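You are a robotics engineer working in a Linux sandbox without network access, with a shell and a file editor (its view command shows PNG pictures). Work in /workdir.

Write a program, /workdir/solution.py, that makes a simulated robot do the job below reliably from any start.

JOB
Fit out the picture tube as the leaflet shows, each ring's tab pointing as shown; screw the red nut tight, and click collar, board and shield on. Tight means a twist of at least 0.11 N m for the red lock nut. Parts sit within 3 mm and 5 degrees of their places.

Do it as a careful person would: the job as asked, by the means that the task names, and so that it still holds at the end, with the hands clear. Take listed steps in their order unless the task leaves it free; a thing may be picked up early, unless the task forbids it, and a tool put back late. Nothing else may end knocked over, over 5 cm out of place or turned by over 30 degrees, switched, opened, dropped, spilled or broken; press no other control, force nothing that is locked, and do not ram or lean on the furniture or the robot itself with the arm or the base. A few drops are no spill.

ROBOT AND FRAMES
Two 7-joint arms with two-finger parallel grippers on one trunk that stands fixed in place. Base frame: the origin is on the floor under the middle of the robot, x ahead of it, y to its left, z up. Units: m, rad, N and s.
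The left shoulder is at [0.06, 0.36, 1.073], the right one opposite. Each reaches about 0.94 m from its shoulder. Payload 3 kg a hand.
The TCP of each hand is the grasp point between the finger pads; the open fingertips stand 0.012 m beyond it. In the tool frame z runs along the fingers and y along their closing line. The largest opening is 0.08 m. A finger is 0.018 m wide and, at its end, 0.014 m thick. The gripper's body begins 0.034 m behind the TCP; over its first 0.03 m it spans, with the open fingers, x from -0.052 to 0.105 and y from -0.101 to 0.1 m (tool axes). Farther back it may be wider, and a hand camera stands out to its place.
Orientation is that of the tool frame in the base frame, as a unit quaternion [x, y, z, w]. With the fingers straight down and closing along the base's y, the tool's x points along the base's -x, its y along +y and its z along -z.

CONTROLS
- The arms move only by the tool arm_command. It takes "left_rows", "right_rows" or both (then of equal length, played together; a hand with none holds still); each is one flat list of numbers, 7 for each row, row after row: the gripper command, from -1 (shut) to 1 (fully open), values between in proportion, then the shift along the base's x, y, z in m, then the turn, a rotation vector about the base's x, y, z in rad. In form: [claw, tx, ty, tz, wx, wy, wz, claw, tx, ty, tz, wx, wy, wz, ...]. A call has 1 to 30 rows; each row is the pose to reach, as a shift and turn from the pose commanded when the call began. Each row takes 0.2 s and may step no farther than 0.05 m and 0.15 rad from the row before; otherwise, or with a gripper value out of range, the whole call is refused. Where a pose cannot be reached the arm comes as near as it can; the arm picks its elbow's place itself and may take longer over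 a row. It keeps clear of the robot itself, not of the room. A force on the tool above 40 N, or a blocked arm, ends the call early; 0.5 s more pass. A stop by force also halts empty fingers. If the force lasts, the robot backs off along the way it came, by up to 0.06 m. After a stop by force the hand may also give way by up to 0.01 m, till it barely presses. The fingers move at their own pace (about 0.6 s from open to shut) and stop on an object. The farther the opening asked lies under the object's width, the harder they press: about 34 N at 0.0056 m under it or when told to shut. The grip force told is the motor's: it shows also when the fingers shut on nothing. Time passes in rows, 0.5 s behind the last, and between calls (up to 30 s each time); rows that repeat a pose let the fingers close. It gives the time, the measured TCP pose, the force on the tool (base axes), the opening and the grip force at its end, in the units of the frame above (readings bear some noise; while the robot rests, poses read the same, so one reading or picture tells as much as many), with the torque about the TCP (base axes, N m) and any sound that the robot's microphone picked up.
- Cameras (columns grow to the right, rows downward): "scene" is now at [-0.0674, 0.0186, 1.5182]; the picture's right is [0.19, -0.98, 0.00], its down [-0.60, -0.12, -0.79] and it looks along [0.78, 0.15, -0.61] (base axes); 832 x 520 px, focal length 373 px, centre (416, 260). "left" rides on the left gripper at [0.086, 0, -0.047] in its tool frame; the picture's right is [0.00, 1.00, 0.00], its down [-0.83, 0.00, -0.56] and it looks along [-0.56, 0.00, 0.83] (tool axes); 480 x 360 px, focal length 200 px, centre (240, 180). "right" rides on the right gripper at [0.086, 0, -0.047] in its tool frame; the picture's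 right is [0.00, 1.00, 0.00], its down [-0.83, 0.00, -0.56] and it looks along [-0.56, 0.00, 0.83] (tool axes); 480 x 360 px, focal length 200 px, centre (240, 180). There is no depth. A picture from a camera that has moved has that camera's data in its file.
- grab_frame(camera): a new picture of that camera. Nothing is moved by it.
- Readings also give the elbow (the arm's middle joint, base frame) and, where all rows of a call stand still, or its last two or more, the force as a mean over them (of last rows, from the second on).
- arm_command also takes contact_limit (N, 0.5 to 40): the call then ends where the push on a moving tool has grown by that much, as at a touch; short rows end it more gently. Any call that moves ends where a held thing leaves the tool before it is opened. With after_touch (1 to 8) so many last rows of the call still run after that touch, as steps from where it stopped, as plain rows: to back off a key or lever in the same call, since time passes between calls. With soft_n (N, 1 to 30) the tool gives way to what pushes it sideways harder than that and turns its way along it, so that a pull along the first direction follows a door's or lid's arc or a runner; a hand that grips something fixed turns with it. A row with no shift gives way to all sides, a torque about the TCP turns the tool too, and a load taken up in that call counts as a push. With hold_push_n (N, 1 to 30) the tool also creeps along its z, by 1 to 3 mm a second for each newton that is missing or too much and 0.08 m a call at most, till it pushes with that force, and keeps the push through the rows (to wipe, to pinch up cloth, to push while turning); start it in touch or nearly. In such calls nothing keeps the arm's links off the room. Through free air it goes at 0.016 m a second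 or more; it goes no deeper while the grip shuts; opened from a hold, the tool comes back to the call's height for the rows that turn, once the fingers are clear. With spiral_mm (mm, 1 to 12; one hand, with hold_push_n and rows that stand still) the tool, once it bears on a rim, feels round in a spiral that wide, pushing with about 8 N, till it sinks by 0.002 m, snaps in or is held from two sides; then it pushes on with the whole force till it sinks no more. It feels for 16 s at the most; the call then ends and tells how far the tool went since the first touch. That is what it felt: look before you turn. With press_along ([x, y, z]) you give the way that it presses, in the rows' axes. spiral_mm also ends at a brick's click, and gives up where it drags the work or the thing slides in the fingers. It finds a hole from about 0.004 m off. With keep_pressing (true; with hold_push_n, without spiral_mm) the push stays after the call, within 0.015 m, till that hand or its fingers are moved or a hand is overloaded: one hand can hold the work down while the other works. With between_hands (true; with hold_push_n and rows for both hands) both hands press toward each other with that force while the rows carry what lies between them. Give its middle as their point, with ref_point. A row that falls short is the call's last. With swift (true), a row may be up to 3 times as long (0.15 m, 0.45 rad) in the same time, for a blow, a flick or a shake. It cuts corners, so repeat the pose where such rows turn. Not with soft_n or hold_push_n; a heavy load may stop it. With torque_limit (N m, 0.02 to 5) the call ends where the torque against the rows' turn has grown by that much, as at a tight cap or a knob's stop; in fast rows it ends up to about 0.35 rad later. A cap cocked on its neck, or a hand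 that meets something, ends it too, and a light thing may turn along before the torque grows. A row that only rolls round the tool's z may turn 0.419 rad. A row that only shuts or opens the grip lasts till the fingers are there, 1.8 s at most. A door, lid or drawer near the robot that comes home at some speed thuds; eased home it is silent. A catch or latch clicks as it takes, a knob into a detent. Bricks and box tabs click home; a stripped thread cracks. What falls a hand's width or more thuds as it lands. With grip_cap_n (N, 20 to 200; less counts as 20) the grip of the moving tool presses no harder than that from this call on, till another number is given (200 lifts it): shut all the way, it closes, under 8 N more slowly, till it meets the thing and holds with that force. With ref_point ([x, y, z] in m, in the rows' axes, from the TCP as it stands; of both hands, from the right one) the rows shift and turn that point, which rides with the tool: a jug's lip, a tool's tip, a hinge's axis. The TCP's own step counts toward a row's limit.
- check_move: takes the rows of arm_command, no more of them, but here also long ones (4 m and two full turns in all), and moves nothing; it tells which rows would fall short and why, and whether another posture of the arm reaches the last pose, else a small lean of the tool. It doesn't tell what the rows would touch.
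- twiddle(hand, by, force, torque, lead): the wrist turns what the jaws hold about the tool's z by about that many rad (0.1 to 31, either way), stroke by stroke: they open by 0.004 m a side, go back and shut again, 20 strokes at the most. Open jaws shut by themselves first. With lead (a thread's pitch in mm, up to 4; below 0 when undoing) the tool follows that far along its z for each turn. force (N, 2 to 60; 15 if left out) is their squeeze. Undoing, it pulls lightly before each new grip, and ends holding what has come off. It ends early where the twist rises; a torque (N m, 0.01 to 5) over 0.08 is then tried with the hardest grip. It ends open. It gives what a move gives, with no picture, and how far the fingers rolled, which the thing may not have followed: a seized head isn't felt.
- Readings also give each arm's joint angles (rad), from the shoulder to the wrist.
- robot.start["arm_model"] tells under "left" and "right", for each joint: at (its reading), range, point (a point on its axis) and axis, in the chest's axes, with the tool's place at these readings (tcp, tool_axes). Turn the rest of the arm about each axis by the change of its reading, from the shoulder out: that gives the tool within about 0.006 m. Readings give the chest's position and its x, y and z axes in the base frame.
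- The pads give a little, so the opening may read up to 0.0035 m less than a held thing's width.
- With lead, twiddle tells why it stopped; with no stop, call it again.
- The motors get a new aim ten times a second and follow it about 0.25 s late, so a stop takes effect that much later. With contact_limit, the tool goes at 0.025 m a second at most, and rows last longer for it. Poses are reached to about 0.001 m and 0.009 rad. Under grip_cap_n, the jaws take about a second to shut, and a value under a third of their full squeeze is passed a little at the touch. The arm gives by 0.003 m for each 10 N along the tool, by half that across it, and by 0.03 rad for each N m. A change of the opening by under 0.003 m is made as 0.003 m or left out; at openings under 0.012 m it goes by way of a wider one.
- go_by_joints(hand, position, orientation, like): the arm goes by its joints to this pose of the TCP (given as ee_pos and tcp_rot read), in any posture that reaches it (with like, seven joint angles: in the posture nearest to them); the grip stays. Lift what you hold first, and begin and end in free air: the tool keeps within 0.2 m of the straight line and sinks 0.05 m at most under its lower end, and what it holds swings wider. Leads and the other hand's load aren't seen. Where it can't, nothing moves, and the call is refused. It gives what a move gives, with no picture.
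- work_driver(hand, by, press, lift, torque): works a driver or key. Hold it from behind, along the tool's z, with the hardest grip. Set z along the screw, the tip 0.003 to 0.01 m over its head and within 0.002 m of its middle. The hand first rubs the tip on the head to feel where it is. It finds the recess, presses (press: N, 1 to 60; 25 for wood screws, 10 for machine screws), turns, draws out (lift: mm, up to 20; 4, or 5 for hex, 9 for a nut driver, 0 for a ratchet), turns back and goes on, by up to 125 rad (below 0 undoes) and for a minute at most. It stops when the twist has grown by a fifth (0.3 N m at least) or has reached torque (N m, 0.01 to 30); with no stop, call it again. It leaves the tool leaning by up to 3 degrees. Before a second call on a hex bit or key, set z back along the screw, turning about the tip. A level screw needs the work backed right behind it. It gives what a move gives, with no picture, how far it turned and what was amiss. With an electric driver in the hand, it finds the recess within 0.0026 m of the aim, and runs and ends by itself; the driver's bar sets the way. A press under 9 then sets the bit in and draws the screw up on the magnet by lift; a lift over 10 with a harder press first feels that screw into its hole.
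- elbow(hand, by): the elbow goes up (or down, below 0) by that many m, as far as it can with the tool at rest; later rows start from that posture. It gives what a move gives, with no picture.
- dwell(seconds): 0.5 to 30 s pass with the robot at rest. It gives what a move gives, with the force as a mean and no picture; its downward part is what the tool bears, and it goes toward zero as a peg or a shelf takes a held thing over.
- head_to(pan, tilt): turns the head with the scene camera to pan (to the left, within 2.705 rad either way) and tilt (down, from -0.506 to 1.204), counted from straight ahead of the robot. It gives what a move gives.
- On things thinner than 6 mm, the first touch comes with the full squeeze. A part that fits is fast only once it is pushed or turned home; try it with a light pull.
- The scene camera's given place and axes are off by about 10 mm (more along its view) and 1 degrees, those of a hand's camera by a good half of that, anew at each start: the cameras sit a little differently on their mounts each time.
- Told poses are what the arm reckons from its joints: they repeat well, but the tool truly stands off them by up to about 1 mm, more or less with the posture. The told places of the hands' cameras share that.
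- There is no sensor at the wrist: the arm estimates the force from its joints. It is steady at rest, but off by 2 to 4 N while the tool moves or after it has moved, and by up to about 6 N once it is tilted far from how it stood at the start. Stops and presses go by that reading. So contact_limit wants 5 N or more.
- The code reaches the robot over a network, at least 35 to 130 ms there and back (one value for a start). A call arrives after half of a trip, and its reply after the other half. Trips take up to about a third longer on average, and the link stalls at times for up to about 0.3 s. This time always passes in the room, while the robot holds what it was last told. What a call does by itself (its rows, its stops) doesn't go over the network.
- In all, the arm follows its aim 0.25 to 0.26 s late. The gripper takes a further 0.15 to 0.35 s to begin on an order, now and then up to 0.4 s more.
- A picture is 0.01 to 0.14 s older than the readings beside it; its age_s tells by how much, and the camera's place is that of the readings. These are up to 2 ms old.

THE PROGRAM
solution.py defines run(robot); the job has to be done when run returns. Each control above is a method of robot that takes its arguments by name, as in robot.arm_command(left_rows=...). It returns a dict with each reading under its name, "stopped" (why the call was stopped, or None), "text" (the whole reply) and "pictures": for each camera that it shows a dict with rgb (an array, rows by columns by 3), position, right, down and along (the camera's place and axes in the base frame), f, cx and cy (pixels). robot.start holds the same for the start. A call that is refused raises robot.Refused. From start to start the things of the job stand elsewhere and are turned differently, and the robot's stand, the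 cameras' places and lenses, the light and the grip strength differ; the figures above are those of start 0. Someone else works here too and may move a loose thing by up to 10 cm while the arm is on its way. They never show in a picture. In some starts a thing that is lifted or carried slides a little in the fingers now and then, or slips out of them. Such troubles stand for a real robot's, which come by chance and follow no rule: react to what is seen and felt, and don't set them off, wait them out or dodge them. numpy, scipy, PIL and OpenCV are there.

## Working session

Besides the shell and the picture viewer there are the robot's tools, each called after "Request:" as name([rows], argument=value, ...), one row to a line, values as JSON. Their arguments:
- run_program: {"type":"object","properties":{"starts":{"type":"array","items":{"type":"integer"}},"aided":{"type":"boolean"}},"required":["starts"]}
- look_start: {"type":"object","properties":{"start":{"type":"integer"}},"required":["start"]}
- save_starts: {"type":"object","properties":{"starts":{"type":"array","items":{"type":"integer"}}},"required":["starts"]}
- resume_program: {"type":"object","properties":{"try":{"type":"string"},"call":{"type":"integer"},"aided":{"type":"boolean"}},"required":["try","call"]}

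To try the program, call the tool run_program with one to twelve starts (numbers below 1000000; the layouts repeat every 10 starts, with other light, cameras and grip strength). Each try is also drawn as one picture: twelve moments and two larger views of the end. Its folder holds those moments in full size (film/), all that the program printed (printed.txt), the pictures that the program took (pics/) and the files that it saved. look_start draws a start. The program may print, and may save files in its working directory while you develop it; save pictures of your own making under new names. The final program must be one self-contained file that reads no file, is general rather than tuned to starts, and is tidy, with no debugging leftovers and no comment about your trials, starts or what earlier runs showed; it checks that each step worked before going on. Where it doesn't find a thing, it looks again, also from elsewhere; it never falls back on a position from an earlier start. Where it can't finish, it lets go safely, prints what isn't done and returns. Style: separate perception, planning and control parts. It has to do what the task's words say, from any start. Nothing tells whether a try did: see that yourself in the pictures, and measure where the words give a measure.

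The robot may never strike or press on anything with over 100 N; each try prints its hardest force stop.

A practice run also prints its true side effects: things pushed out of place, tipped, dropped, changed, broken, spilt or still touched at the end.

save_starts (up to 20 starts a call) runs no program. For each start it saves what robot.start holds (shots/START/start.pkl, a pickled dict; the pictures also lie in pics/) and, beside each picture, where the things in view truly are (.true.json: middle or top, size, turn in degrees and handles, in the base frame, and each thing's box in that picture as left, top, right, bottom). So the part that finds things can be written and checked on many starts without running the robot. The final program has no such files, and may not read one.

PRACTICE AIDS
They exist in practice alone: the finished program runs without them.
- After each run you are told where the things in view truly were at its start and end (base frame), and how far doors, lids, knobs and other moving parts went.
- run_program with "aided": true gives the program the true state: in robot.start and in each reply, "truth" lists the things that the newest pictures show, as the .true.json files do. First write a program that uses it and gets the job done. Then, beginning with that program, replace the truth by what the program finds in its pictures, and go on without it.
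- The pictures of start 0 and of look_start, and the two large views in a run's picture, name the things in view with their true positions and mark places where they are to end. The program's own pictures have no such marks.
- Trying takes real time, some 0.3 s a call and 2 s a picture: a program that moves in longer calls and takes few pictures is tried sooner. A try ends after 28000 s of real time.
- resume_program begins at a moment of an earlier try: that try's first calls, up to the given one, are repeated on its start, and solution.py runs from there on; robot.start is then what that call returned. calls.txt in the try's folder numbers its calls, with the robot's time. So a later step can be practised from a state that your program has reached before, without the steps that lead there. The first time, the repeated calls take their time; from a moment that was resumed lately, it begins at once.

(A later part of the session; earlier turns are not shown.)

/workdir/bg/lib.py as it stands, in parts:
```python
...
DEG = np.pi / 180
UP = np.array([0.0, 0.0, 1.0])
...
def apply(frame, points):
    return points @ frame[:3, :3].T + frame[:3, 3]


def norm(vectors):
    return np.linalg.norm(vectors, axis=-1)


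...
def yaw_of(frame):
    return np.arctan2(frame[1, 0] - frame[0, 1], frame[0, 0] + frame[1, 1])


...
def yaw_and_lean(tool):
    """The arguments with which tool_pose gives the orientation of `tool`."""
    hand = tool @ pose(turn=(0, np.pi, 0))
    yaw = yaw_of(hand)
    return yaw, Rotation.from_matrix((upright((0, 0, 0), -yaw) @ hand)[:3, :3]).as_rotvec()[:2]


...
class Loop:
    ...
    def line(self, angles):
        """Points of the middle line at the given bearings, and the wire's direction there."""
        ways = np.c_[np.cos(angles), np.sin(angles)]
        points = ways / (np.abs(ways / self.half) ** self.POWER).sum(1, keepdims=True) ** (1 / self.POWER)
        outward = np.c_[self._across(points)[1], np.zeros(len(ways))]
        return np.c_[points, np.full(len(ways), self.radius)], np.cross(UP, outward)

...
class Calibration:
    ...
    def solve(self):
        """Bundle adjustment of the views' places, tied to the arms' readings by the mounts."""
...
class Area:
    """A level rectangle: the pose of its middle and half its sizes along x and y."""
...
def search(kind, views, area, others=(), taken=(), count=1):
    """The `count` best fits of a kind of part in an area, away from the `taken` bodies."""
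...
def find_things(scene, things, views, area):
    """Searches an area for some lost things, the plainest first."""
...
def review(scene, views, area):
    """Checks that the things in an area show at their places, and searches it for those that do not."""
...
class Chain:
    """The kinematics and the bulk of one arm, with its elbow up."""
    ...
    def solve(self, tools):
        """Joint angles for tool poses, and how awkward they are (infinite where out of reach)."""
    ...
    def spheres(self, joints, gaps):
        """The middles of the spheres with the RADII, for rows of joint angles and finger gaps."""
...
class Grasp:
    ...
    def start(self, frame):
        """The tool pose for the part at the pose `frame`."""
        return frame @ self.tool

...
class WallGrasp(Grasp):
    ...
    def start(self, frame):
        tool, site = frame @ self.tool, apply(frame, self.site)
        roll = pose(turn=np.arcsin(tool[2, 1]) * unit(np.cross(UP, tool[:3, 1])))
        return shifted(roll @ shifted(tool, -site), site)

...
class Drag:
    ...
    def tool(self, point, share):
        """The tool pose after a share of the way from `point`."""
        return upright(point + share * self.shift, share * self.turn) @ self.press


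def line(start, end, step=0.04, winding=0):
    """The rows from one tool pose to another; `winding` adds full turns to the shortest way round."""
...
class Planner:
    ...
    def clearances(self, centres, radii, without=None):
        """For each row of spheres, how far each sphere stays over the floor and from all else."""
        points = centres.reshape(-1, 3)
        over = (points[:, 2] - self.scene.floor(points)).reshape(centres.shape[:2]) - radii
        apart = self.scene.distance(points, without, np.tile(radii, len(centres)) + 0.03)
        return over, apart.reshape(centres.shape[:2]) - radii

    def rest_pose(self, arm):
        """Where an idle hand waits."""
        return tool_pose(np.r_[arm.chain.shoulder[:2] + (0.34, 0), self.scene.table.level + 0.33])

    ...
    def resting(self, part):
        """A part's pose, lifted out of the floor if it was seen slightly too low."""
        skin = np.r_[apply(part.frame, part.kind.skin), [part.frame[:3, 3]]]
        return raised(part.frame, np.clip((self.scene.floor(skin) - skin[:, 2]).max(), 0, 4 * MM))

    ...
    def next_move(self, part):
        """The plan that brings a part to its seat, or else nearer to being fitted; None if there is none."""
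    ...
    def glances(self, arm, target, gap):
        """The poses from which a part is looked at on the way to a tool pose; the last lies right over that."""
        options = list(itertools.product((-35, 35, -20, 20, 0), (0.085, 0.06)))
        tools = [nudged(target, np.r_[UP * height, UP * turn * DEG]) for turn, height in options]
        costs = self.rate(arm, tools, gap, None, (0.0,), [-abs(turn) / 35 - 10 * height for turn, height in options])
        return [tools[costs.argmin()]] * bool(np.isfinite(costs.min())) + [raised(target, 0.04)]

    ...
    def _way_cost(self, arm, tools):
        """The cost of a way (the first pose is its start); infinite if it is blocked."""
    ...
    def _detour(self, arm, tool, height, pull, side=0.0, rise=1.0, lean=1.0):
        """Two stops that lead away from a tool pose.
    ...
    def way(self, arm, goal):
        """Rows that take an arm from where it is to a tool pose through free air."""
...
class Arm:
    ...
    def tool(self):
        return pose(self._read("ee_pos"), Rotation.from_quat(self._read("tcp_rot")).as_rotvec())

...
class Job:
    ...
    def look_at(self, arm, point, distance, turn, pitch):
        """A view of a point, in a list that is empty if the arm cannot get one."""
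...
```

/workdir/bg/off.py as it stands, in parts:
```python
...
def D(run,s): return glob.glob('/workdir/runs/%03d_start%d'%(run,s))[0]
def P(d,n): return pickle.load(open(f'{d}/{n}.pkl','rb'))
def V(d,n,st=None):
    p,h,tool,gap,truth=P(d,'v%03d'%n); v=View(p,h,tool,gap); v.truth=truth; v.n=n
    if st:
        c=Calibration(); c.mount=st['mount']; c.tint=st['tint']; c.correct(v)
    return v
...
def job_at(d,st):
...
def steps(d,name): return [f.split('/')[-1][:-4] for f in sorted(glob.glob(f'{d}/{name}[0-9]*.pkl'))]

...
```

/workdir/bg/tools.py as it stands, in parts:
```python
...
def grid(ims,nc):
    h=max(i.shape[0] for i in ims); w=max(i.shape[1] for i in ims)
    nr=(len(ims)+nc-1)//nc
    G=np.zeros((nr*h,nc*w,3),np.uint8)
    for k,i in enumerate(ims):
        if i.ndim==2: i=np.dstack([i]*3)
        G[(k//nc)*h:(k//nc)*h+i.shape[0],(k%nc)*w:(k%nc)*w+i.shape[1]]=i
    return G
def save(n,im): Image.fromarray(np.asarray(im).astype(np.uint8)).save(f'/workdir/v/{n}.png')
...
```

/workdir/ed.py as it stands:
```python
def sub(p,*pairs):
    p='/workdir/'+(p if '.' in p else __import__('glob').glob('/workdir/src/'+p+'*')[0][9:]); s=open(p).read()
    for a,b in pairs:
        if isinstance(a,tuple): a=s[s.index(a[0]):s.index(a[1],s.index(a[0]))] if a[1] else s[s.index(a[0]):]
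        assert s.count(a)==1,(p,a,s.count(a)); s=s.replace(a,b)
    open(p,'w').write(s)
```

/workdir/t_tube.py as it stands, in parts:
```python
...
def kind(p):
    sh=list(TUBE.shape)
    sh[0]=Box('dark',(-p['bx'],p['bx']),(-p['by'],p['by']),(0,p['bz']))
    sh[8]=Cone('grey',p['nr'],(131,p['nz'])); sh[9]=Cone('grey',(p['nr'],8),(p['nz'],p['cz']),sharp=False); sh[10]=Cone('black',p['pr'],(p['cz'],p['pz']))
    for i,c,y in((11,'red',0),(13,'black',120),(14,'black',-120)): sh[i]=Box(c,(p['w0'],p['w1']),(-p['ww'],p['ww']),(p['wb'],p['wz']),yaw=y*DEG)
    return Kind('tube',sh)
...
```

```bash
cd /workdir && cat > x.py <<'E'
from off import *
import re,collections
R=collections.defaultdict(list)
for f in sorted(glob.glob('runs/0[23][0-9]_start*/log.txt')):
    s=int(f.split('start')[1].split('/')[0]); L=[l for l in open(f) if 'find_things' in l]
    if not L or 'coil' not in L[0]: continue
    T={m[0]:np.array(eval(m[1])) for m in re.findall(r'(?:; |v\d+ )([a-z ]+) (\[[^\]]*\])',L[0]) if m[0]!='spacer'}
    g=[l for l in open(f) if 'track_tube' in l]
    R[s%10].append((f[5:-8],T,[i for i,l in enumerate(g) if 'LOST' in l],[re.search(r'confirm v\d+ ([a-z ]+)',l)[1] for l in open(f) if 'confirm' in l and 'LOST' in l]))
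n=0
for L,rs in sorted(R.items()):
    for name,T,lost,cl in rs:
        n+=1
        o=[(k,(v-np.median([r[1][k] for r in rs if k in r[1]],0))[:2]) for k,v in T.items() if norm(v-np.median([r[1][k] for r in rs if k in r[1]],0))>12]
        if o or lost or cl: print(name,o,'tube lost',lost,'confirm lost',cl)
print(n)
d=D(35,85)
save('a',grid([V(d,n).rgb for n in (15,16,17,18,19,20)],3))
for n in range(15,21): print(n,V(d,n).tool[:3,3]*1000)
E
python3 x.py; sed -n 30,44p runs/035_start85/calls.txt
```

```text
030_start50 [] tube lost [2] confirm lost []
032_start0 [] tube lost [0, 3] confirm lost []
023_start31 [] tube lost [0] confirm lost []
031_start11 [] tube lost [30] confirm lost []
035_start81 [('tube', array([-90., -16.]))] tube lost [] confirm lost []
022_start22 [] tube lost [3, 8] confirm lost []
033_start62 [] tube lost [5] confirm lost ['board ']
022_start23 [] tube lost [] confirm lost ['shield ']
025_start43 [] tube lost [] confirm lost ['collar ']
030_start53 [] tube lost [5] confirm lost ['board ']
032_start3 [] tube lost [] confirm lost ['collar ', 'collar ', 'collar ']
033_start63 [] tube lost [] confirm lost ['yoke ']
034_start73 [] tube lost [0, 6] confirm lost []
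022_start24 [('shield', array([ 237., -224.]))] tube lost [] confirm lost []
025_start44 [] tube lost [] confirm lost ['collar ']
030_start54 [] tube lost [] confirm lost ['board ']
034_start74 [] tube lost [2, 5] confirm lost []
035_start84 [] tube lost [2] confirm lost []
022_start25 [] tube lost [2] confirm lost []
031_start15 [] tube lost [19] confirm lost []
031_start5 [] tube lost [] confirm lost ['spacer ', 'shield ']
035_start85 [] tube lost [0] confirm lost []
025_start46 [] tube lost [5] confirm lost []
030_start56 [] tube lost [2] confirm lost ['shield ']
031_start16 [] tube lost [38, 78, 85] confirm lost ['spacer ', 'spacer ']
034_start76 [] tube lost [2] confirm lost []
031_start7 [] tube lost [19] confirm lost []
033_start67 [] tube lost [5] confirm lost []
023_start38 [] tube lost [5] confirm lost []
025_start48 [] tube lost [0] confirm lost []
032_start8 [] tube lost [] confirm lost ['spacer ']
035_start88 [] tube lost [5] confirm lost []
79
15 [ 690.5   457.66 1137.93]
16 [ 650.03  495.71 1167.55]
17 [ 677.4   117.99 1139.5 ]
18 [ 674.88  139.05 1139.09]
19 [ 692.03  151.82 1139.05]
20 [ 688.99  141.8  1081.4 ]
30 39.5 s grab_frame
31 42.3 s arm_command
32 42.4 s grab_frame
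33 68.2 s arm_command
34 68.3 s grab_frame
35 71.0 s arm_command
36 71.1 s grab_frame
37 73.7 s arm_command
38 73.8 s grab_frame
39 76.1 s arm_command
40 76.2 s grab_frame
41 78.1 s arm_command
42 81.7 s arm_command
43 81.8 s grab_frame
44 84.3 s arm_command
```

View /workdir/v/a.png

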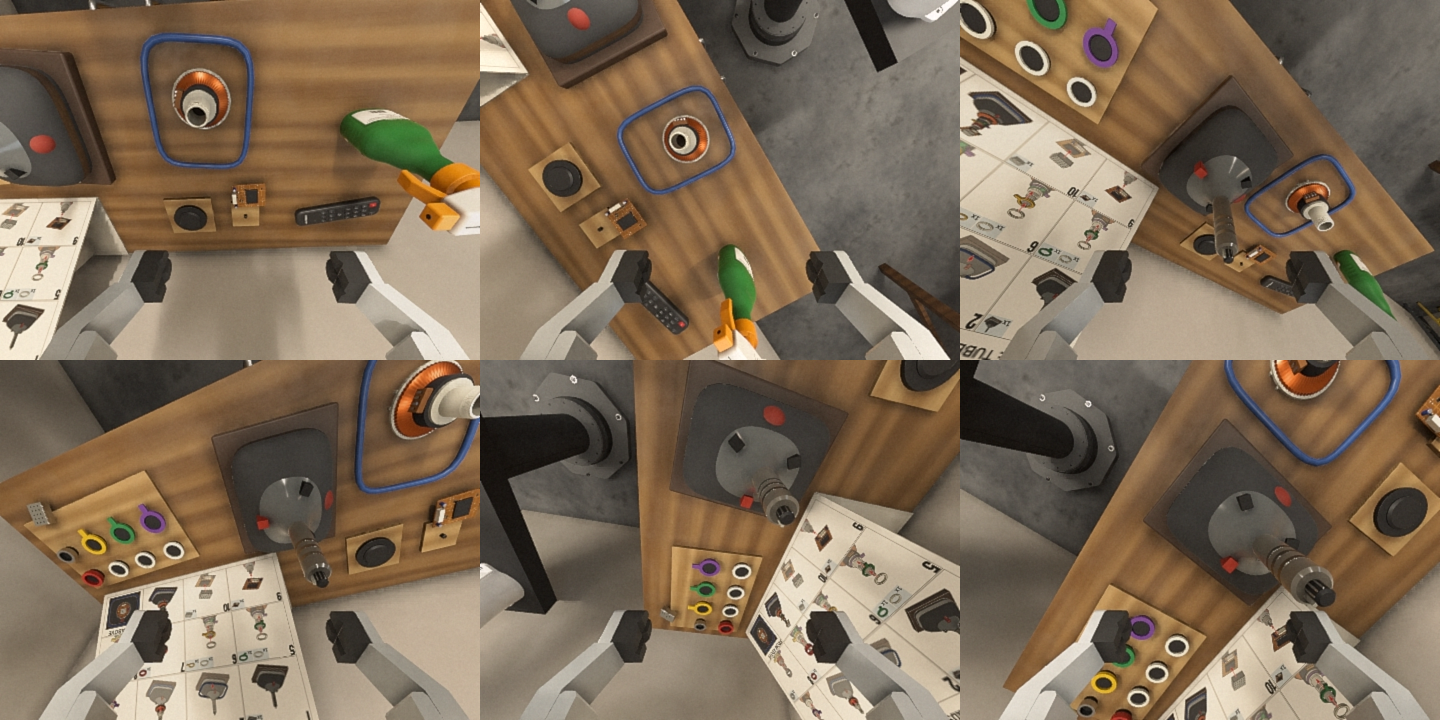

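```bash
cd /workdir && pkill -f t_sim.py; cat > /tmp/e1.py <<'E'
from ed import sub
sub('70',('''                review(scene, [view for turn, pitch in ((-35, 15), (35, 25))
                               for view in self.look_at(arm, area.frame[:3, 3], 0.3, turn, pitch)], area)
''','''                middle = apply(area.frame, UP * thing.kind.height / 2)  # the hand stays over it, wherever it is
                review(scene, [view for turn, pitch in ((-35, 15), (35, 25))
                               for view in self.look_at(arm, middle, 0.3, turn, pitch)], area)
'''))
E
python3 - < /tmp/e1.py; ./mk.sh; cp lib.py bg/; cd bg;  (OMP_NUM_THREADS=1 nohup nice -n 19 python3 t_sim.py "range(10)" "range(1,9)" tube > ../sim_tube.txt 2>&1 &) ; cd ..; grep -n -A4 "c112 " runs/035_start88/log.txt | cut -c1-420; cat > x.py <<'E'
from off import *
d=D(35,88); print(steps(d,'find_things'))
st,(ns,ar,_)=P(d,'find_things036'); j=job_at(d,st); sc=j.scene
vs=[V(d,n,st) for n in ns]; find_things(sc,sc.things,vs,Area(*ar)); b=sc.parts[10]; print(b.frame[:3,3],yaw_of(b.frame)/DEG)
pl=j.planner; plan=pl.next_move(b); print(plan,plan.cost,plan.fits,plan.grasp.yaw/DEG,plan.grasp.lean/DEG)
arm=j.arms[0]; v=V(d,37); arm.aim=v.tool; print(v.tool[:3,3],yaw_and_lean(v.tool)[0]/DEG)
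import t_sim
for a in j.arms: a.__class__=t_sim.SimArm; a.opening=plan.opening
j.arms[1].aim=pl.rest_pose(j.arms[1])
target=plan.start(pl.resting(b))
for t in pl.glances(arm,target,plan.opening):
    q,s=arm.chain.solve(t[None]); print(t[:3,3],yaw_and_lean(t)[0]/DEG,q,s,np.minimum(*pl.clearances(arm.chain.spheres(q,arm.gap),Chain.RADII)).min()*1000)
print(arm.chain.solve(arm.aim[None]))
rows=[arm.aim]+line(arm.aim,t); q,s=arm.chain.solve(np.array(rows)); print(q,s,np.minimum(*pl.clearances(arm.chain.spheres(q,arm.gap),Chain.RADII)).min(1)*1000)
try: print(len(pl.way(arm,t)))
except Failed as e: print(e)
E
OMP_NUM_THREADS=1 python3 x.py
```

```text
52: 209 c112   find_things v36 tube [672, 146, 861]; yoke [739, 478, 862]; purple ring [686, -33, 877]; spacer [752, -167, 878]; green ring [685, -99, 876]; spacer [754, -33, 877]; yellow ring [684, -166, 878]; spacer [753, -101, 878]; nut [750, -234, 876]; collar [683, -233, 875]; board [826, 530, 860]; shield [582, -18, 859]; ring board [698, -133, 860]; yoke rest [910, 334, 859]; board rest [910, 455, 859] | 0.51/
53- 219 c115   FAILED the left arm has no free way
54- 219 c115 RECOVER
55- 228 c116    l arm_com {'contact_limit': 15} [829.8, 533.9, 1019.4] F [0.8, 0.2, 0.7] gap 0.014 J3 -0.216 []
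56- 228 c116 APPROACH board
['find_things016', 'find_things036', 'find_things095']
[0.83 0.53 0.86] 117.90835526130239Traceback (most recent call last):
  File "/workdir/x.py", line 5, in <module>
    pl=j.planner; plan=pl.next_move(b); print(plan,plan.cost,plan.fits,plan.grasp.yaw/DEG,plan.grasp.lean/DEG)
                                                                       ^^^^^^^^^^
AttributeError: 'Drag' object has no attribute 'grasp'
```

```bash
cd /workdir && sed -i 's/,plan.grasp.yaw\/DEG,plan.grasp.lean\/DEG)/,getattr(plan,"shift",None))/' x.py && OMP_NUM_THREADS=1 python3 x.py; sed -n 43,51p runs/035_start88/log.txt | cut -c1-200;  sed -n 112,117p runs/035_start88/calls.txt; grep -n "DRAG\|TAKE board" runs/035_start88/log.txt | cut -c1-150
```

```text
['find_things016', 'find_things036', 'find_things095']
[0.83 0.53 0.86] 117.90835526130239
<lib.Drag object at 0x7fc86494e5d0> -0.9413885755523902 False [-0.01  0.03  0.  ]
[0.83 0.53 0.98] 9.800101504585161
[0.83 0.53 0.98] 9.999999999999996 [[-0.16  0.97  0.    0.82 -0.29  1.36  0.08]] [0.3] 17.754316292009445
[0.83 0.53 0.93] -10.000000000000004 [[-0.17  0.88  0.    1.11 -0.3   1.07 -0.21]] [0.] 27.97823039128631
(array([[-0.16,  0.97,  0.  ,  0.81, -0.28,  1.37,  0.07]]), array([0.32]))
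[[-0.16  0.97  0.    0.81 -0.28  1.37  0.07]
 [-0.16  0.93  0.    0.94 -0.29  1.26 -0.02]
 [-0.16  0.9   0.    1.03 -0.3   1.16 -0.11]
 [-0.17  0.88  0.    1.11 -0.3   1.07 -0.21]] [0.32 0.09 0.01 0.  ] [18.48 23.37 28.04 27.98]
the left arm has no free way
 172 c96   fitted_pose v32 coil [672.4, 146.4, 882.6] y-6 t0 off[ 0.4 -0.  -0.5 -0.1  0.1 -0.2] | 0.72/0.88 0.73/0.87 0.35/0.40 0.40/0.38
 172 c96   track_tube v32 [672.2, 146.3, 861.1] y-6 t0 | 0.53/0.56
 172 c96  APPROACH board
 180 c101  confirm v34 board [951.9, 504.9, 859.7] y99 t0 | 0.69/0.88 0.70/0.87 0.60/0.87 0.60/0.86
 180 c101 DRAG board left shift [-127.2   27.     0. ] turn 20
 186 c104    l arm_com {'contact_limit': 6} [948.9, 510.9, 896.1] F [0.7, 0.2, 0.4] gap 0.0 J3 0.019 ['stopped in row 10 (left hand): TOUCH']
 193 c105    l arm_com {'hold_push_n': 8} [820.8, 534.2, 895.8] F [1.2, 0.7, 7.4] gap 0.0 J3 -0.23 []
 196 c107 APPROACH board
 196 c107  FIND board
112 209.2 s grab_frame
113 216.8 s arm_command
114 219.1 s arm_command
115 219.2 s grab_frame
116 228.1 s arm_command
117 237.6 s arm_command
38: 157 c87    DRAG coil left shift [ 2. -0.  0.] turn 0
47: 180 c101 DRAG board left shift [-127.2   27.     0. ] turn 20
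188: 738 c352  TAKE board left yaw 0 lean 0 cost 2.2 goal [0.67, 0.146, 1.066]
```

```bash
cd /workdir && cat >> x.py <<'E'
print(pl._way_cost(arm,rows)); print(yaw_and_lean(t), yaw_and_lean(arm.aim))
stops=[arm.aim,*pl._detour(arm,arm.aim,0,0),*pl._detour(arm,t,0,0)[::-1],t]
for s in stops: print(s[:3,3]*1000,yaw_and_lean(s))
o=j.arms[1]; print(o.aim[:3,3],o.joints)
E
OMP_NUM_THREADS=1 python3 x.py | tail -9
```

```text
6.669601886890192
(np.float64(-0.174532925199433), array([ 0.28, -0.  ])) (np.float64(0.17104403828466122), array([0.28, 0.  ]))
[829.55 533.67 979.3 ] (np.float64(0.17104403828466122), array([0.28, 0.  ]))
[810.04 529.27 979.3 ] (np.float64(0.17104403828466122), array([0.28, 0.  ]))
[810.04 529.27 979.3 ] (np.float64(0.1710440382846612), array([0.28, 0.  ]))
[828.97 533.72 934.85] (np.float64(-0.17453292519943303), array([ 0.28, -0.  ]))
[828.97 533.72 934.85] (np.float64(-0.174532925199433), array([ 0.28, -0.  ]))
[828.97 533.72 934.85] (np.float64(-0.174532925199433), array([ 0.28, -0.  ]))
[ 0.4  -0.36  1.19] [ 0.   -0.7   0.    2.4   0.    1.43  0.  ]
```

```bash
cd /workdir && ls && ps aux | grep -c t_sim; cat sim_tube.txt | tail -30; wc -l src/*.py lib.py
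```

```text
ba.py
base.py
base2.py
bg
build.sh
cal.pkl
cal004.pkl
colours.pkl
ctx.sh
dbg.py
dlog.py
drop.py
drops.py
ed.py
errs.py
exp.py
held.py
kin.py
lg.py
lib.py
lint.py
mk.sh
mkdrop.sh
mkres.py
off.py
pics
runs
shots
sim_parts.txt
sim_tube.txt
slides.py
solution.py
src
src_bak_ctx8
src_bak_ctx9
start0
t.py
t_board.py
t_cal.py
t_drop.py
t_far.py
t_fing.py
t_full.py
t_held.py
t_plan.py
t_rest.py
t_sim.py
t_stand.py
t_survey.py
t_tab.py
t_table.py
t_top.py
t_tt.py
t_tube.py
t_why.py
t_yoke.py
tabsets.pkl
tools.py
topv.py
tt.pkl
v
x.py
2
L0 s1 [-9. 48.] ok 28s yok:l>0.5 coi:l0.8 boa:drag boa:l>4.6 yok:l1.0 nut:r>1.0 boa:l0.3 shi:r>1.7 shi:l1.4
L1 s1 [-45. -17.] ok 13s coi:l0.9 yok:l0.9 boa:l0.3 shi:r>1.6 shi:l1.4
    32 src/00_head.py
   292 src/10_geometry.py
    91 src/20_parts.py
   263 src/30_camera.py
   207 src/32_fit.py
   308 src/34_search.py
    75 src/40_scene.py
   102 src/42_tracking.py
    88 src/50_kinematics.py
   171 src/52_grasps.py
   378 src/54_planner.py
   160 src/60_control.py
   516 src/70_job.py
  2683 lib.py
  5366 total
```

```bash
cd /workdir && cat src/54_planner.py
```

```text
def line(start, end, step=0.04, winding=0):
    """The rows from one tool pose to another; `winding` adds full turns to the shortest way round."""
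    (yaw, lean), (end_yaw, end_lean) = yaw_and_lean(start), yaw_and_lean(end)
    shift, turn = end[:3, 3] - start[:3, 3], wrap(end_yaw - yaw) + 2 * np.pi * winding
    count = int(max(norm(shift) / step, np.hypot(1.05 * turn, norm(end_lean - lean)) / 0.14)) + 1
    return [tool_pose(start[:3, 3] + k * shift, yaw + k * turn, lean + k * (end_lean - lean))
            for k in np.arange(1, count + 1) / count]


class Planner:
    """Chooses grasps, viewpoints and ways that keep the arms in reach and clear of the scene."""

    def __init__(self, scene, arms):
        self.scene, self.arms = scene, arms

    def clearances(self, centres, radii, without=None):
        """For each row of spheres, how far each sphere stays over the floor and from all else."""
        points = centres.reshape(-1, 3)
        over = (points[:, 2] - self.scene.floor(points)).reshape(centres.shape[:2]) - radii
        apart = self.scene.distance(points, without, np.tile(radii, len(centres)) + 0.03)
        return over, apart.reshape(centres.shape[:2]) - radii

    def rest_pose(self, arm):
        """Where an idle hand waits."""
        return tool_pose(np.r_[arm.chain.shoulder[:2] + (0.34, 0), self.scene.table.level + 0.33])

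    def rate(self, arm, tools, gaps, without=None, lifts=(0.0, 0.05), costs=0.0, most=150):
        """The cost of each tool pose with the way up from it; infinite if out of reach or in collision.

        Only the `most` poses that are easiest to reach are looked at closely.
        """
        tools = np.asarray(tools)
        costs, gaps = np.array(np.broadcast_to(costs, len(tools))), np.broadcast_to(gaps, len(tools))
        wrists = tools[:, :3, 3] - 0.2 * tools[:, :3, 2]
        costs[norm(wrists - arm.chain.shoulder) > 0.82] = np.inf
        for other in self.arms:
            costs[(norm(wrists[:, :2] - self.rest_pose(other)[:2, 3]) < 0.3) & (other is not arm)] = np.inf
        for lift in lifts:
            chosen = np.flatnonzero(np.isfinite(costs))
            if len(chosen):
                joints, strain = arm.chain.solve(raised(tools[chosen], lift))
                costs[chosen] += strain / len(lifts)
                best = np.argsort(costs[chosen])[:most]
                costs[np.delete(chosen, best)] = np.inf
                for some in np.array_split(best, len(best) // 400 + 1):
                    costs[chosen[some]] += self._crowding(arm.chain.spheres(joints[some], gaps[chosen[some]]), without)
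        return costs

    def _crowding(self, centres, without):
        """The cost of each row of an arm's spheres for being near things; infinite where they touch."""
        over, apart = self.clearances(centres, Chain.RADII, without)
        wanted = np.where(Chain.RADII > 0.02, 20 * MM, 7 * MM)
        clear = (apart.min(1) > 0.7 * MM) & ((over - 3 * MM * (Chain.RADII > 0)).min(1) > -0.3 * MM)
        return np.where(clear, 3 * np.maximum(1 - apart / wanted, 0).max(1) ** 2, np.inf)

    def resting(self, part):
        """A part's pose, lifted out of the floor if it was seen slightly too low."""
        skin = np.r_[apply(part.frame, part.kind.skin), [part.frame[:3, 3]]]
        return raised(part.frame, np.clip((self.scene.floor(skin) - skin[:, 2]).max(), 0, 4 * MM))

    def release_pose(self, kind, goal, grasp_tool):
        """The tool pose at which a part bound for its seat `goal` is let go."""
        tool = goal @ grasp_tool
        lowest = self.scene.tube.frame[2, 3] + (0.087 if kind is COIL else LOWEST_OVER_NECK)
        if kind is NUT:
            tool = raised(tool, self.scene.tube.frame[2, 3] + THREAD_START - goal[2, 3])
        return raised(tool, max(lowest - tool[2, 3], 0))

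    def hover_height(self, kind, seat):
        """How far over its seat a part is lined up."""
        top = self.scene.tube.frame[2, 3] + self.scene.tube.kind.height
        return top - seat[2, 3] + {COIL: 0.055, YOKE: 0.02}.get(kind, 0.012)

    def _transfers(self, arm, part, goals, fitting, goal_costs=0.0):
        """The ways in which an arm can bring a part to one of the `goals`."""
        frame, grasps = self.resting(part), grasps_for(part.kind, fitting)
        costs = [grasp.cost_for(part) for grasp in grasps]
        costs = self.rate(arm, [grasp.start(frame) for grasp in grasps], [grasp.opening for grasp in grasps],
                          part, costs=costs, most=400 if fitting else 1200)
        best = [i for i in np.argsort(costs)[:60 if fitting else 14] if np.isfinite(costs[i])]
        pairs = list(itertools.product([grasps[i] for i in best], goals))
        if not pairs:
            return []
        costs = np.add.outer(costs[best] + 0.4 * arm.parked, np.broadcast_to(goal_costs, len(goals))).ravel()
        costs += [0.15 * abs(wrap(yaw_of(goal) - yaw_of(frame))) for _, goal in pairs]
        tools = [self.release_pose(part.kind, goal, grasp.tool) if fitting else goal @ grasp.tool
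                 for grasp, goal in pairs]
        lift = self.hover_height(part.kind, goals[0]) + 0.015 if fitting else 0.05  # with some reach to spare
        lift -= tools[0][2, 3] - (goals[0] @ pairs[0][0].tool)[2, 3]
        gaps = [grasp.width + 6 * MM if fitting else grasp.opening for grasp, _ in pairs]
        fall = 4 * MM if part.kind.height < 10 * MM and not fitting else 0.0  # the fingertips may land first
        costs = self.rate(arm, tools, gaps, part, (fall, lift), costs, most=300)
        return [Transfer(arm, *pair, fitting, cost) for pair, cost in zip(pairs, costs) if np.isfinite(cost)]

    def fitting(self, part):
        """The best transfer of a part straight to its seat, or None."""
        turns = np.arange(0, 2 * np.pi - 0.01, part.kind.period or 20 * DEG)
        goals = [self.scene.seat_of(part) @ upright((0, 0, 0), turn) for turn in turns]
        transfers = [transfer for arm in self.arms for transfer in self._transfers(arm, part, goals, True)]
        return min(transfers, key=lambda transfer: transfer.cost, default=None)

    def free_spots(self, arm, part):
        """Poses on the table or the ring board at which an arm may set a part down, and their costs."""
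        table, radius = self.scene.table, part.kind.shape[0].radii[0] if part.kind in RINGS else part.kind.radius
        grid = np.array(list(itertools.product(*(spread(-half, half, 0.01) for half in table.half), [0])))
        points = apply(table.frame, grid)
        points = points[(table.inset(points) > radius + 0.02) & (grid[:, 0] < 0.06 - radius)]
        points[:, 2] = self.scene.floor(points)
        rim = [self.scene.floor(points + (radius + 3 * MM) * heading(angle)) for angle in np.arange(8) * np.pi / 4]
        room = self.scene.distance(points + 6 * MM * UP, part) - radius
        fitter = min(self.arms, key=lambda other: norm(self.scene.tube.frame[:3, 3] - other.chain.shoulder))
        stretch, own = (norm(points[:, :2] - some.chain.shoulder[:2]) for some in (fitter, arm))
        costs = (2 * np.maximum(1 - room / 0.05, 0) ** 2 + 2 * norm(points - part.frame[:3, 3])
                 + 40 * np.maximum(stretch - 0.74, 0) + 10 * np.maximum(own - 0.76, 0))
        costs[(np.abs(rim - points[:, 2]).max(0) > MM) | (room < 6 * MM) | (stretch > 0.79) | (own > 0.88)] = np.inf
        spots = []
        while len(spots) < 24 and np.isfinite(costs.min()):
            best = costs.argmin()
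            spots.append((points[best] + MM * UP, costs[best]))
            costs[norm(points - points[best]) < 0.025] = np.inf
        turns = yaw_of(part.frame) + np.arange(12) * 30 * DEG
        goals = [(upright(point, turn), cost) for point, cost in spots for turn in turns]
        if part.kind in RINGS and goals:
            tabs = np.array([apply(goal, np.array([32, 0, 2]) * MM) for goal, _ in goals])
            clear_of_plates = (tabs[:, 2] > table.level + PLATE) | (self.scene.off_plates(tabs) > 8 * MM)
            goals = list(itertools.compress(goals, clear_of_plates & (self.scene.distance(tabs, part) > 12 * MM)))
        return [goal for goal, _ in goals], [cost for _, cost in goals]

    def shifting(self, part, sake=None):
        """The best transfer of a part to a free spot from where it can be fitted, or None.

        It may be shifted for the `sake` of another part, which then has to be free for fitting.
        """
        transfers = []
        for arm in self.arms:
            goals, costs = self.free_spots(arm, part)
            transfers += self._transfers(arm, part, goals, False, costs)
        frame, tried, found = part.frame, [], []
        for transfer in sorted(transfers, key=lambda transfer: transfer.cost):
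            if len(tried) < (8 if found else 40) and not any(transfer.goal is goal for goal in tried):
                tried.append(transfer.goal)
                part.frame = transfer.goal
                sequel = self.fitting(sake or part)
                if sequel:
                    found.append((transfer.cost + sequel.cost, len(found), transfer))
        part.frame = frame
        return min(found)[2] if found else None

    def awkwardness(self, part, points):
        """How hard a part would be to take at these points of the table: far off, or hemmed in."""
        stretch = np.min([norm(points[:, :2] - arm.chain.shoulder[:2]) for arm in self.arms], 0)
        room = self.scene.distance(points + 0.055 * UP, part, 0.2)
        return 30 * np.maximum(stretch - 0.74, 0) + 8 * np.maximum(1 - room / 0.13, 0) ** 2

    def dragging(self, part):
        """A Drag that brings a flat part to an easier place, or None."""
        if part.kind in (COIL, YOKE):
            return None
        foot = np.r_[part.frame[:2, 3], self.scene.table.level]
        shifts = np.array([length * heading(bearing * DEG)
                           for length in (0.02, 0.035, 0.05, 0.07, 0.1, 0.13) for bearing in range(0, 360, 12)])
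        track = foot + np.multiply.outer(np.linspace(0, 1, 14), shifts)
        gain = self.awkwardness(part, foot[None]) - self.awkwardness(part, track[-1])
        points, skin = track.reshape(-1, 3), part.kind.skin
        for room, wanted in ((self.scene.distance(points + 12 * MM * UP, part), 0.9 * part.kind.radius),
                             (self.scene.off_plates(points), norm(skin[skin[:, 2] < PLATE, :2]).max() + 5 * MM)):
            squeeze = np.maximum(min(wanted, room[0]) - room.reshape(track.shape[:2]).min(0), 0) / wanted
            gain -= np.where(squeeze < 0.4, 12 * squeeze ** 2, np.inf)
        useful = (gain > 0.3) & (self.scene.table.inset(track[-1]) > part.kind.radius)
        frame, found = self.resting(part), []
        top = apply(frame, UP * FLAT_TOPS.get(part.kind, part.kind.height))
        sites = apply(inverse(frame), top - 4 * MM * unit(shifts))  # behind the middle, lest the part tip
        slant = 2 * (1 + PRESSES[:, 2, 2])
        for arm in self.arms:
            starts = self.rate(arm, shifted(PRESSES, top), 0.0, part, (0.0, 0.04), slant, most=1500)
            drags = [Drag(arm, sites[j], PRESSES[i], shifts[j], turn * DEG, starts[i] - 2 * gain[j] + abs(turn) / 60)
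                     for i in np.argsort(starts)[:8] if np.isfinite(starts[i])
                     for j in np.flatnonzero(useful) for turn in (0, -20, 20, -40, 40)]
            for share in (1.0, 0.5, 0.25, 0.75, 0.0):
                if drags:
                    tools = [drag.tool(apply(frame, drag.site), share) for drag in drags]
                    for drag, cost in zip(drags, self.rate(arm, tools, 0.0, part, (0.0,), most=3000)):
                        drag.cost += cost / 2
                    drags = [drag for drag in drags if np.isfinite(drag.cost)]
            found += drags
        return min(found, key=lambda drag: drag.cost, default=None)

    def centring(self, coil):
        """A Drag that slides the coil to the middle of the tube's base, pressing where it sticks out."""
        shift = (self.scene.seat_of(coil) - coil.frame)[:3, 3] * [1, 1, 0]
        drags = []
        for site, along in zip(*COIL.shape[0].line(np.arange(0, 360, 10) * DEG)):
            outward = coil.frame[:3, :3] @ np.cross(along, UP)
            askew = 1 + unit(coil.frame[:3, :3] @ (site * [1, 1, 0])) @ unit(shift)
            for lean, side in itertools.product((10, 20, 30), (1, -1)):
                press = tool_pose((0, 0, 0), np.arctan2(*(side * outward[1::-1])), (0, side * lean * DEG))
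                press = press @ pose((-side * 4 * MM, 0, -FINGERTIP - COIL.shape[0].radius))
                drags += [Drag(arm, site, press, shift, 0.0, 6 * askew + lean / 30) for arm in self.arms]
        for arm in self.arms:
            mine = [drag for drag in drags if drag.arm is arm]
            for drag, cost in zip(mine, self.rate(arm, [drag.start(coil.frame) for drag in mine], Drag.opening, coil)):
                drag.cost += cost
        best = min(drags, key=lambda drag: drag.cost)
        if np.isinf(best.cost):
            raise Failed("no hand gets at the coil")
        return best

    def next_move(self, part):
        """The plan that brings a part to its seat, or else nearer to being fitted; None if there is none."""
        if part.kind in THIN and self.scene.height_on_neck(part) < DOWN:
            return None
        plan = self.fitting(part)
        if plan is None or part.misses:
            plan = min(filter(None, (plan, self.shifting(part))), key=lambda plan: plan.cost, default=None)
        if plan is None or not plan.fits and plan.cost > 6:
            return self.dragging(part) or plan
        return plan

    def still_good(self, part, plan):
        """Whether a plan can be carried out with the part where it is now known to lie."""
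        gap = 0.0 if isinstance(plan, Drag) else plan.opening
        return self.rate(plan.arm, [plan.start(self.resting(part))], gap, part, (0.0, 0.04))[0] < max(plan.cost, 3) + 1

    def spot_for_load(self, arm):
        """A free pose on the table for the part that an arm holds, or else the one that it came from."""
        goals, costs = self.free_spots(arm, arm.load)
        if goals:
            tools = np.array(goals) @ inverse(arm.grip)
            costs = self.rate(arm, tools, arm.gap + 12 * MM, arm.load, (2 * MM, 0.04), costs)
            if np.isfinite(costs.min()):
                return goals[costs.argmin()]
        return arm.taken_at @ arm.grip

    def feasible(self, arm, tool):
        """Whether an arm can bring what it holds to a tool pose, if only just."""
        joints, strain = arm.chain.solve(tool[None])
        apart = self.clearances(arm.chain.spheres(joints, arm.gap), Chain.RADII, arm.load)[1]
        return np.isfinite(strain[0]) and apart.min() > -3 * MM

    @staticmethod
    def carried(part, grip):
        """The grip to reckon with in placing a part: the coil is left to droop, as it levels out on landing."""
        if part.kind is not COIL:
            return grip
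        level = pose(turn=(0, np.pi, 0))
        site = apply(inverse(grip), 7.8 * MM * UP)
        levelled = level @ upright(-7.8 * MM * UP, yaw_of(level @ grip)) @ pose(-site)
        return shifted(levelled, apply(grip - levelled, 5 * MM * UP) * [1, 1, 0])

    def wrench(self, nut):
        """The arm and the upright tool pose with which the nut is turned."""
        point = apply(self.scene.tube.frame, UP * (LOWEST_OVER_NECK + 4 * MM))
        arm = min(self.arms, key=lambda arm: norm(point - arm.chain.shoulder))
        tools = np.array([tool_pose(point, yaw * DEG) for yaw in range(0, 360, 15)])
        roll = arm.chain.solve(tools)[0][:, 6] - (arm.chain.low[6] + arm.chain.high[6]) / 2
        costs = self.rate(arm, tools, 52 * MM, nut, costs=np.abs(roll))
        if np.isinf(costs.min()):
            raise Failed("no hand gets round the nut")
        return arm, tools[costs.argmin()]

    def pinch(self, ring, frame):
        """The arm and the tool pose whose fingers, in shutting, sweep a ring's tab to where `frame` has it."""
        grasps = [Grasp((32, 0, 2.1), yaw, lean, 9.4, 9.5) for yaw in (0, 180) for lean in range(-40, 41, 8)]
        options = []
        for arm in self.arms:
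            costs = self.rate(arm, [frame @ grasp.tool for grasp in grasps], PINCH_OPENING, ring,
                              costs=[grasp.cost + 0.4 * arm.parked for grasp in grasps])
            options.append((costs.min(), arm, frame @ grasps[costs.argmin()].tool))
        cost, arm, tool = min(options, key=lambda option: option[0])
        if np.isinf(cost):
            raise Failed(f"no hand gets at the tab of the {ring.kind.name}")
        return arm, tool

    def glances(self, arm, target, gap):
        """The poses from which a part is looked at on the way to a tool pose; the last lies right over that."""
        options = list(itertools.product((-35, 35, -20, 20, 0), (0.085, 0.06)))
        tools = [nudged(target, np.r_[UP * height, UP * turn * DEG]) for turn, height in options]
        costs = self.rate(arm, tools, gap, None, (0.0,), [-abs(turn) / 35 - 10 * height for turn, height in options])
        return [tools[costs.argmin()]] * bool(np.isfinite(costs.min())) + [raised(target, 0.04)]

    def viewpoint(self, arm, point, distance, bearing, pitch):
        """A tool pose from which the camera sees a point, as near as may be to the wish.

        The camera is to look along `bearing`, `pitch` away from straight down.
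        """
        camera = arm.mount
        changes = np.array(list(itertools.product(np.arange(-6, 6) * 30, (-10, 0, 12, 24), (1, 1.2, 1.45, 1.75))))
        tools = []
        for turn, flatter, farther in changes:
            tool = tool_pose(point, bearing + turn * DEG, (0, np.arccos(camera[2, 2]) - pitch - flatter * DEG))
            tools.append(tool @ pose(-camera[:3, 3] - distance * farther * camera[:3, 2]))
        costs = np.abs(changes[:, 0]) / 40 + np.abs(changes[:, 1]) / 25 + 3 * (changes[:, 2] - 1)
        costs = self.rate(arm, tools, arm.gap, arm.load, (-0.015, 0.02), costs, most=200)
        return tools[costs.argmin()] if np.isfinite(costs.min()) else None

    def untwisted(self, arm):
        """The posture with the elbow up, if the arm's elbow has swung aside and there is room to bring it back."""
        joints, strain = arm.chain.solve(arm.aim[None])
        path = np.linspace(arm.joints, joints[0], 5)
        spheres = arm.chain.spheres(path, arm.gap)
        room = np.minimum(*self.clearances(spheres, Chain.RADII))[:, :-1].min()
        swung = norm(spheres[0, -1] - spheres[-1, -1]) > 0.03
        return joints[0] if swung and room > 8 * MM and np.isfinite(strain[0]) and np.ptp(path, 0).max() < 1.2 else None

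    def _load_points(self, arm):
        """Points of the held part in the tool frame, also as they would hang if it drooped."""
        if arm.load is None:
            return np.zeros((0, 3))
        skin = arm.load.kind.skin
        points = apply(arm.grip, skin[::len(skin) // 50 + 1])
        return np.r_[points, points + np.outer(0.25 * norm(points[:, :2]), UP)]

    def _way_cost(self, arm, tools):
        """The cost of a way (the first pose is its start); infinite if it is blocked."""
        tools = np.array(tools)
        joints, strain = arm.chain.solve(tools)
        stretch = norm(tools[:3, :3, 3] - 0.2 * tools[:3, :3, 2] - arm.chain.shoulder)
        strain[:3] = np.where(np.isinf(strain[:3]) & (stretch <= max(stretch[0], 0.7)), 0, strain[:3])
        if np.isinf(strain).any() or np.abs(np.diff(joints, axis=0)).max() > 0.7:
            return np.inf
        load = self._load_points(arm)
        centres = np.concatenate([arm.chain.spheres(joints, max(arm.gap, arm.opening)),
                                  load @ tools[:, :3, :3].transpose(0, 2, 1) + tools[:, None, :3, 3]], 1)
        radii = np.r_[Chain.RADII, np.zeros(len(load))]
        clear = np.minimum(*self.clearances(centres, radii, arm.load)).min(1)
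        for other in self.arms:
            if other is not arm:
                bulky = Chain.RADII > 0.01
                theirs = other.chain.spheres(other.joints[None], other.gap)[0, bulky]
                apart = norm(centres[:, radii > 0.01, None] - theirs) - Chain.RADII[bulky]
                clear = np.minimum(clear, (apart.min(2) - radii[radii > 0.01]).min(1) - 0.02)
        steps = np.arange(len(clear))
        ends = np.minimum(clear[0] + 4 * MM * steps, clear[-1] + 4 * MM * steps[::-1])
        if (clear < np.minimum(12 * MM, ends - 6 * MM)).any():
            return np.inf
        cost = len(tools) + 12 * (np.maximum(1 - clear / 0.03, 0) ** 2).sum() + 0.5 * strain.sum()
        if arm.load is not None:  # what may slip is carried over the table, well within its edges
            cost += 60 * np.maximum(0.1 - self.scene.table.inset((tools @ arm.grip)[:, :3, 3]), 0).sum()
        return cost

    def _detour(self, arm, tool, height, pull, side=0.0, rise=1.0, lean=1.0):
        """Two stops that lead away from a tool pose.

        The first lies the share `rise` of the way up to `height` over the table.  The second lies at
        that height, drawn in toward the shoulder and to the `side`, with that share of the lean.
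        """
        climb = max(self.scene.table.level + height - tool[2, 3], 0)
        inward = unit((arm.chain.shoulder - tool[:3, 3]) * [1, 1, 0])
        tools = shifted(np.tile(raised(tool, rise * climb), (10, 1, 1)), np.outer(np.arange(10) * 0.02, inward))
        first = tools[np.argmin(arm.chain.solve(tools)[1] + 0.3 * np.arange(10))]
        position = first[:3, 3] + (1 - rise) * climb * UP + pull * inward + side * np.cross(UP, inward)
        yaw, tilt = yaw_and_lean(tool)
        return [first, tool_pose(position, yaw, lean * tilt)]

    def way(self, arm, goal):
        """Rows that take an arm from where it is to a tool pose through free air."""
        start = arm.aim
        joints = arm.chain.solve(np.array([start, goal]))[0]
        turn = wrap(yaw_and_lean(goal)[0] - yaw_and_lean(start)[0])
        winding = round((np.diff(joints[:, 0] - joints[:, 6])[0] * arm.chain.axes[0, 2] - turn) / (2 * np.pi))
        plain = [[option] * 2 for option in itertools.product((0.0, 0.12, 0.2, 0.27, 0.33, 0.39), (0.0, 0.1))]
        random = np.random.default_rng(0).uniform((0.1, -0.03, -0.12, 0, 0), (0.42, 0.2, 0.12, 1, 1), (400, 2, 5))
        best, best_cost = None, np.inf
        for number, (leave, arrive) in enumerate([*plain, *random]):
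            if best and number % 40 == len(plain) and best_cost < len(best) + 0.2 * number + 12:
                break
            stops = [start, *self._detour(arm, start, *leave), *self._detour(arm, goal, *arrive)[::-1], goal]
            rows = [row for leg, (first, second) in enumerate(zip(stops, stops[1:]))
                    if leg == 2 or norm(step_between(first, second)) > 1e-6
                    for row in line(first, second, winding=winding * (leg == 2))]
            cost = self._way_cost(arm, [start, *rows]) if len(rows) < best_cost else np.inf
            if cost < best_cost:
                best, best_cost = rows, cost
        if best is None:
            raise Failed(f"the {arm.hand} arm has no free way")
        return best
```

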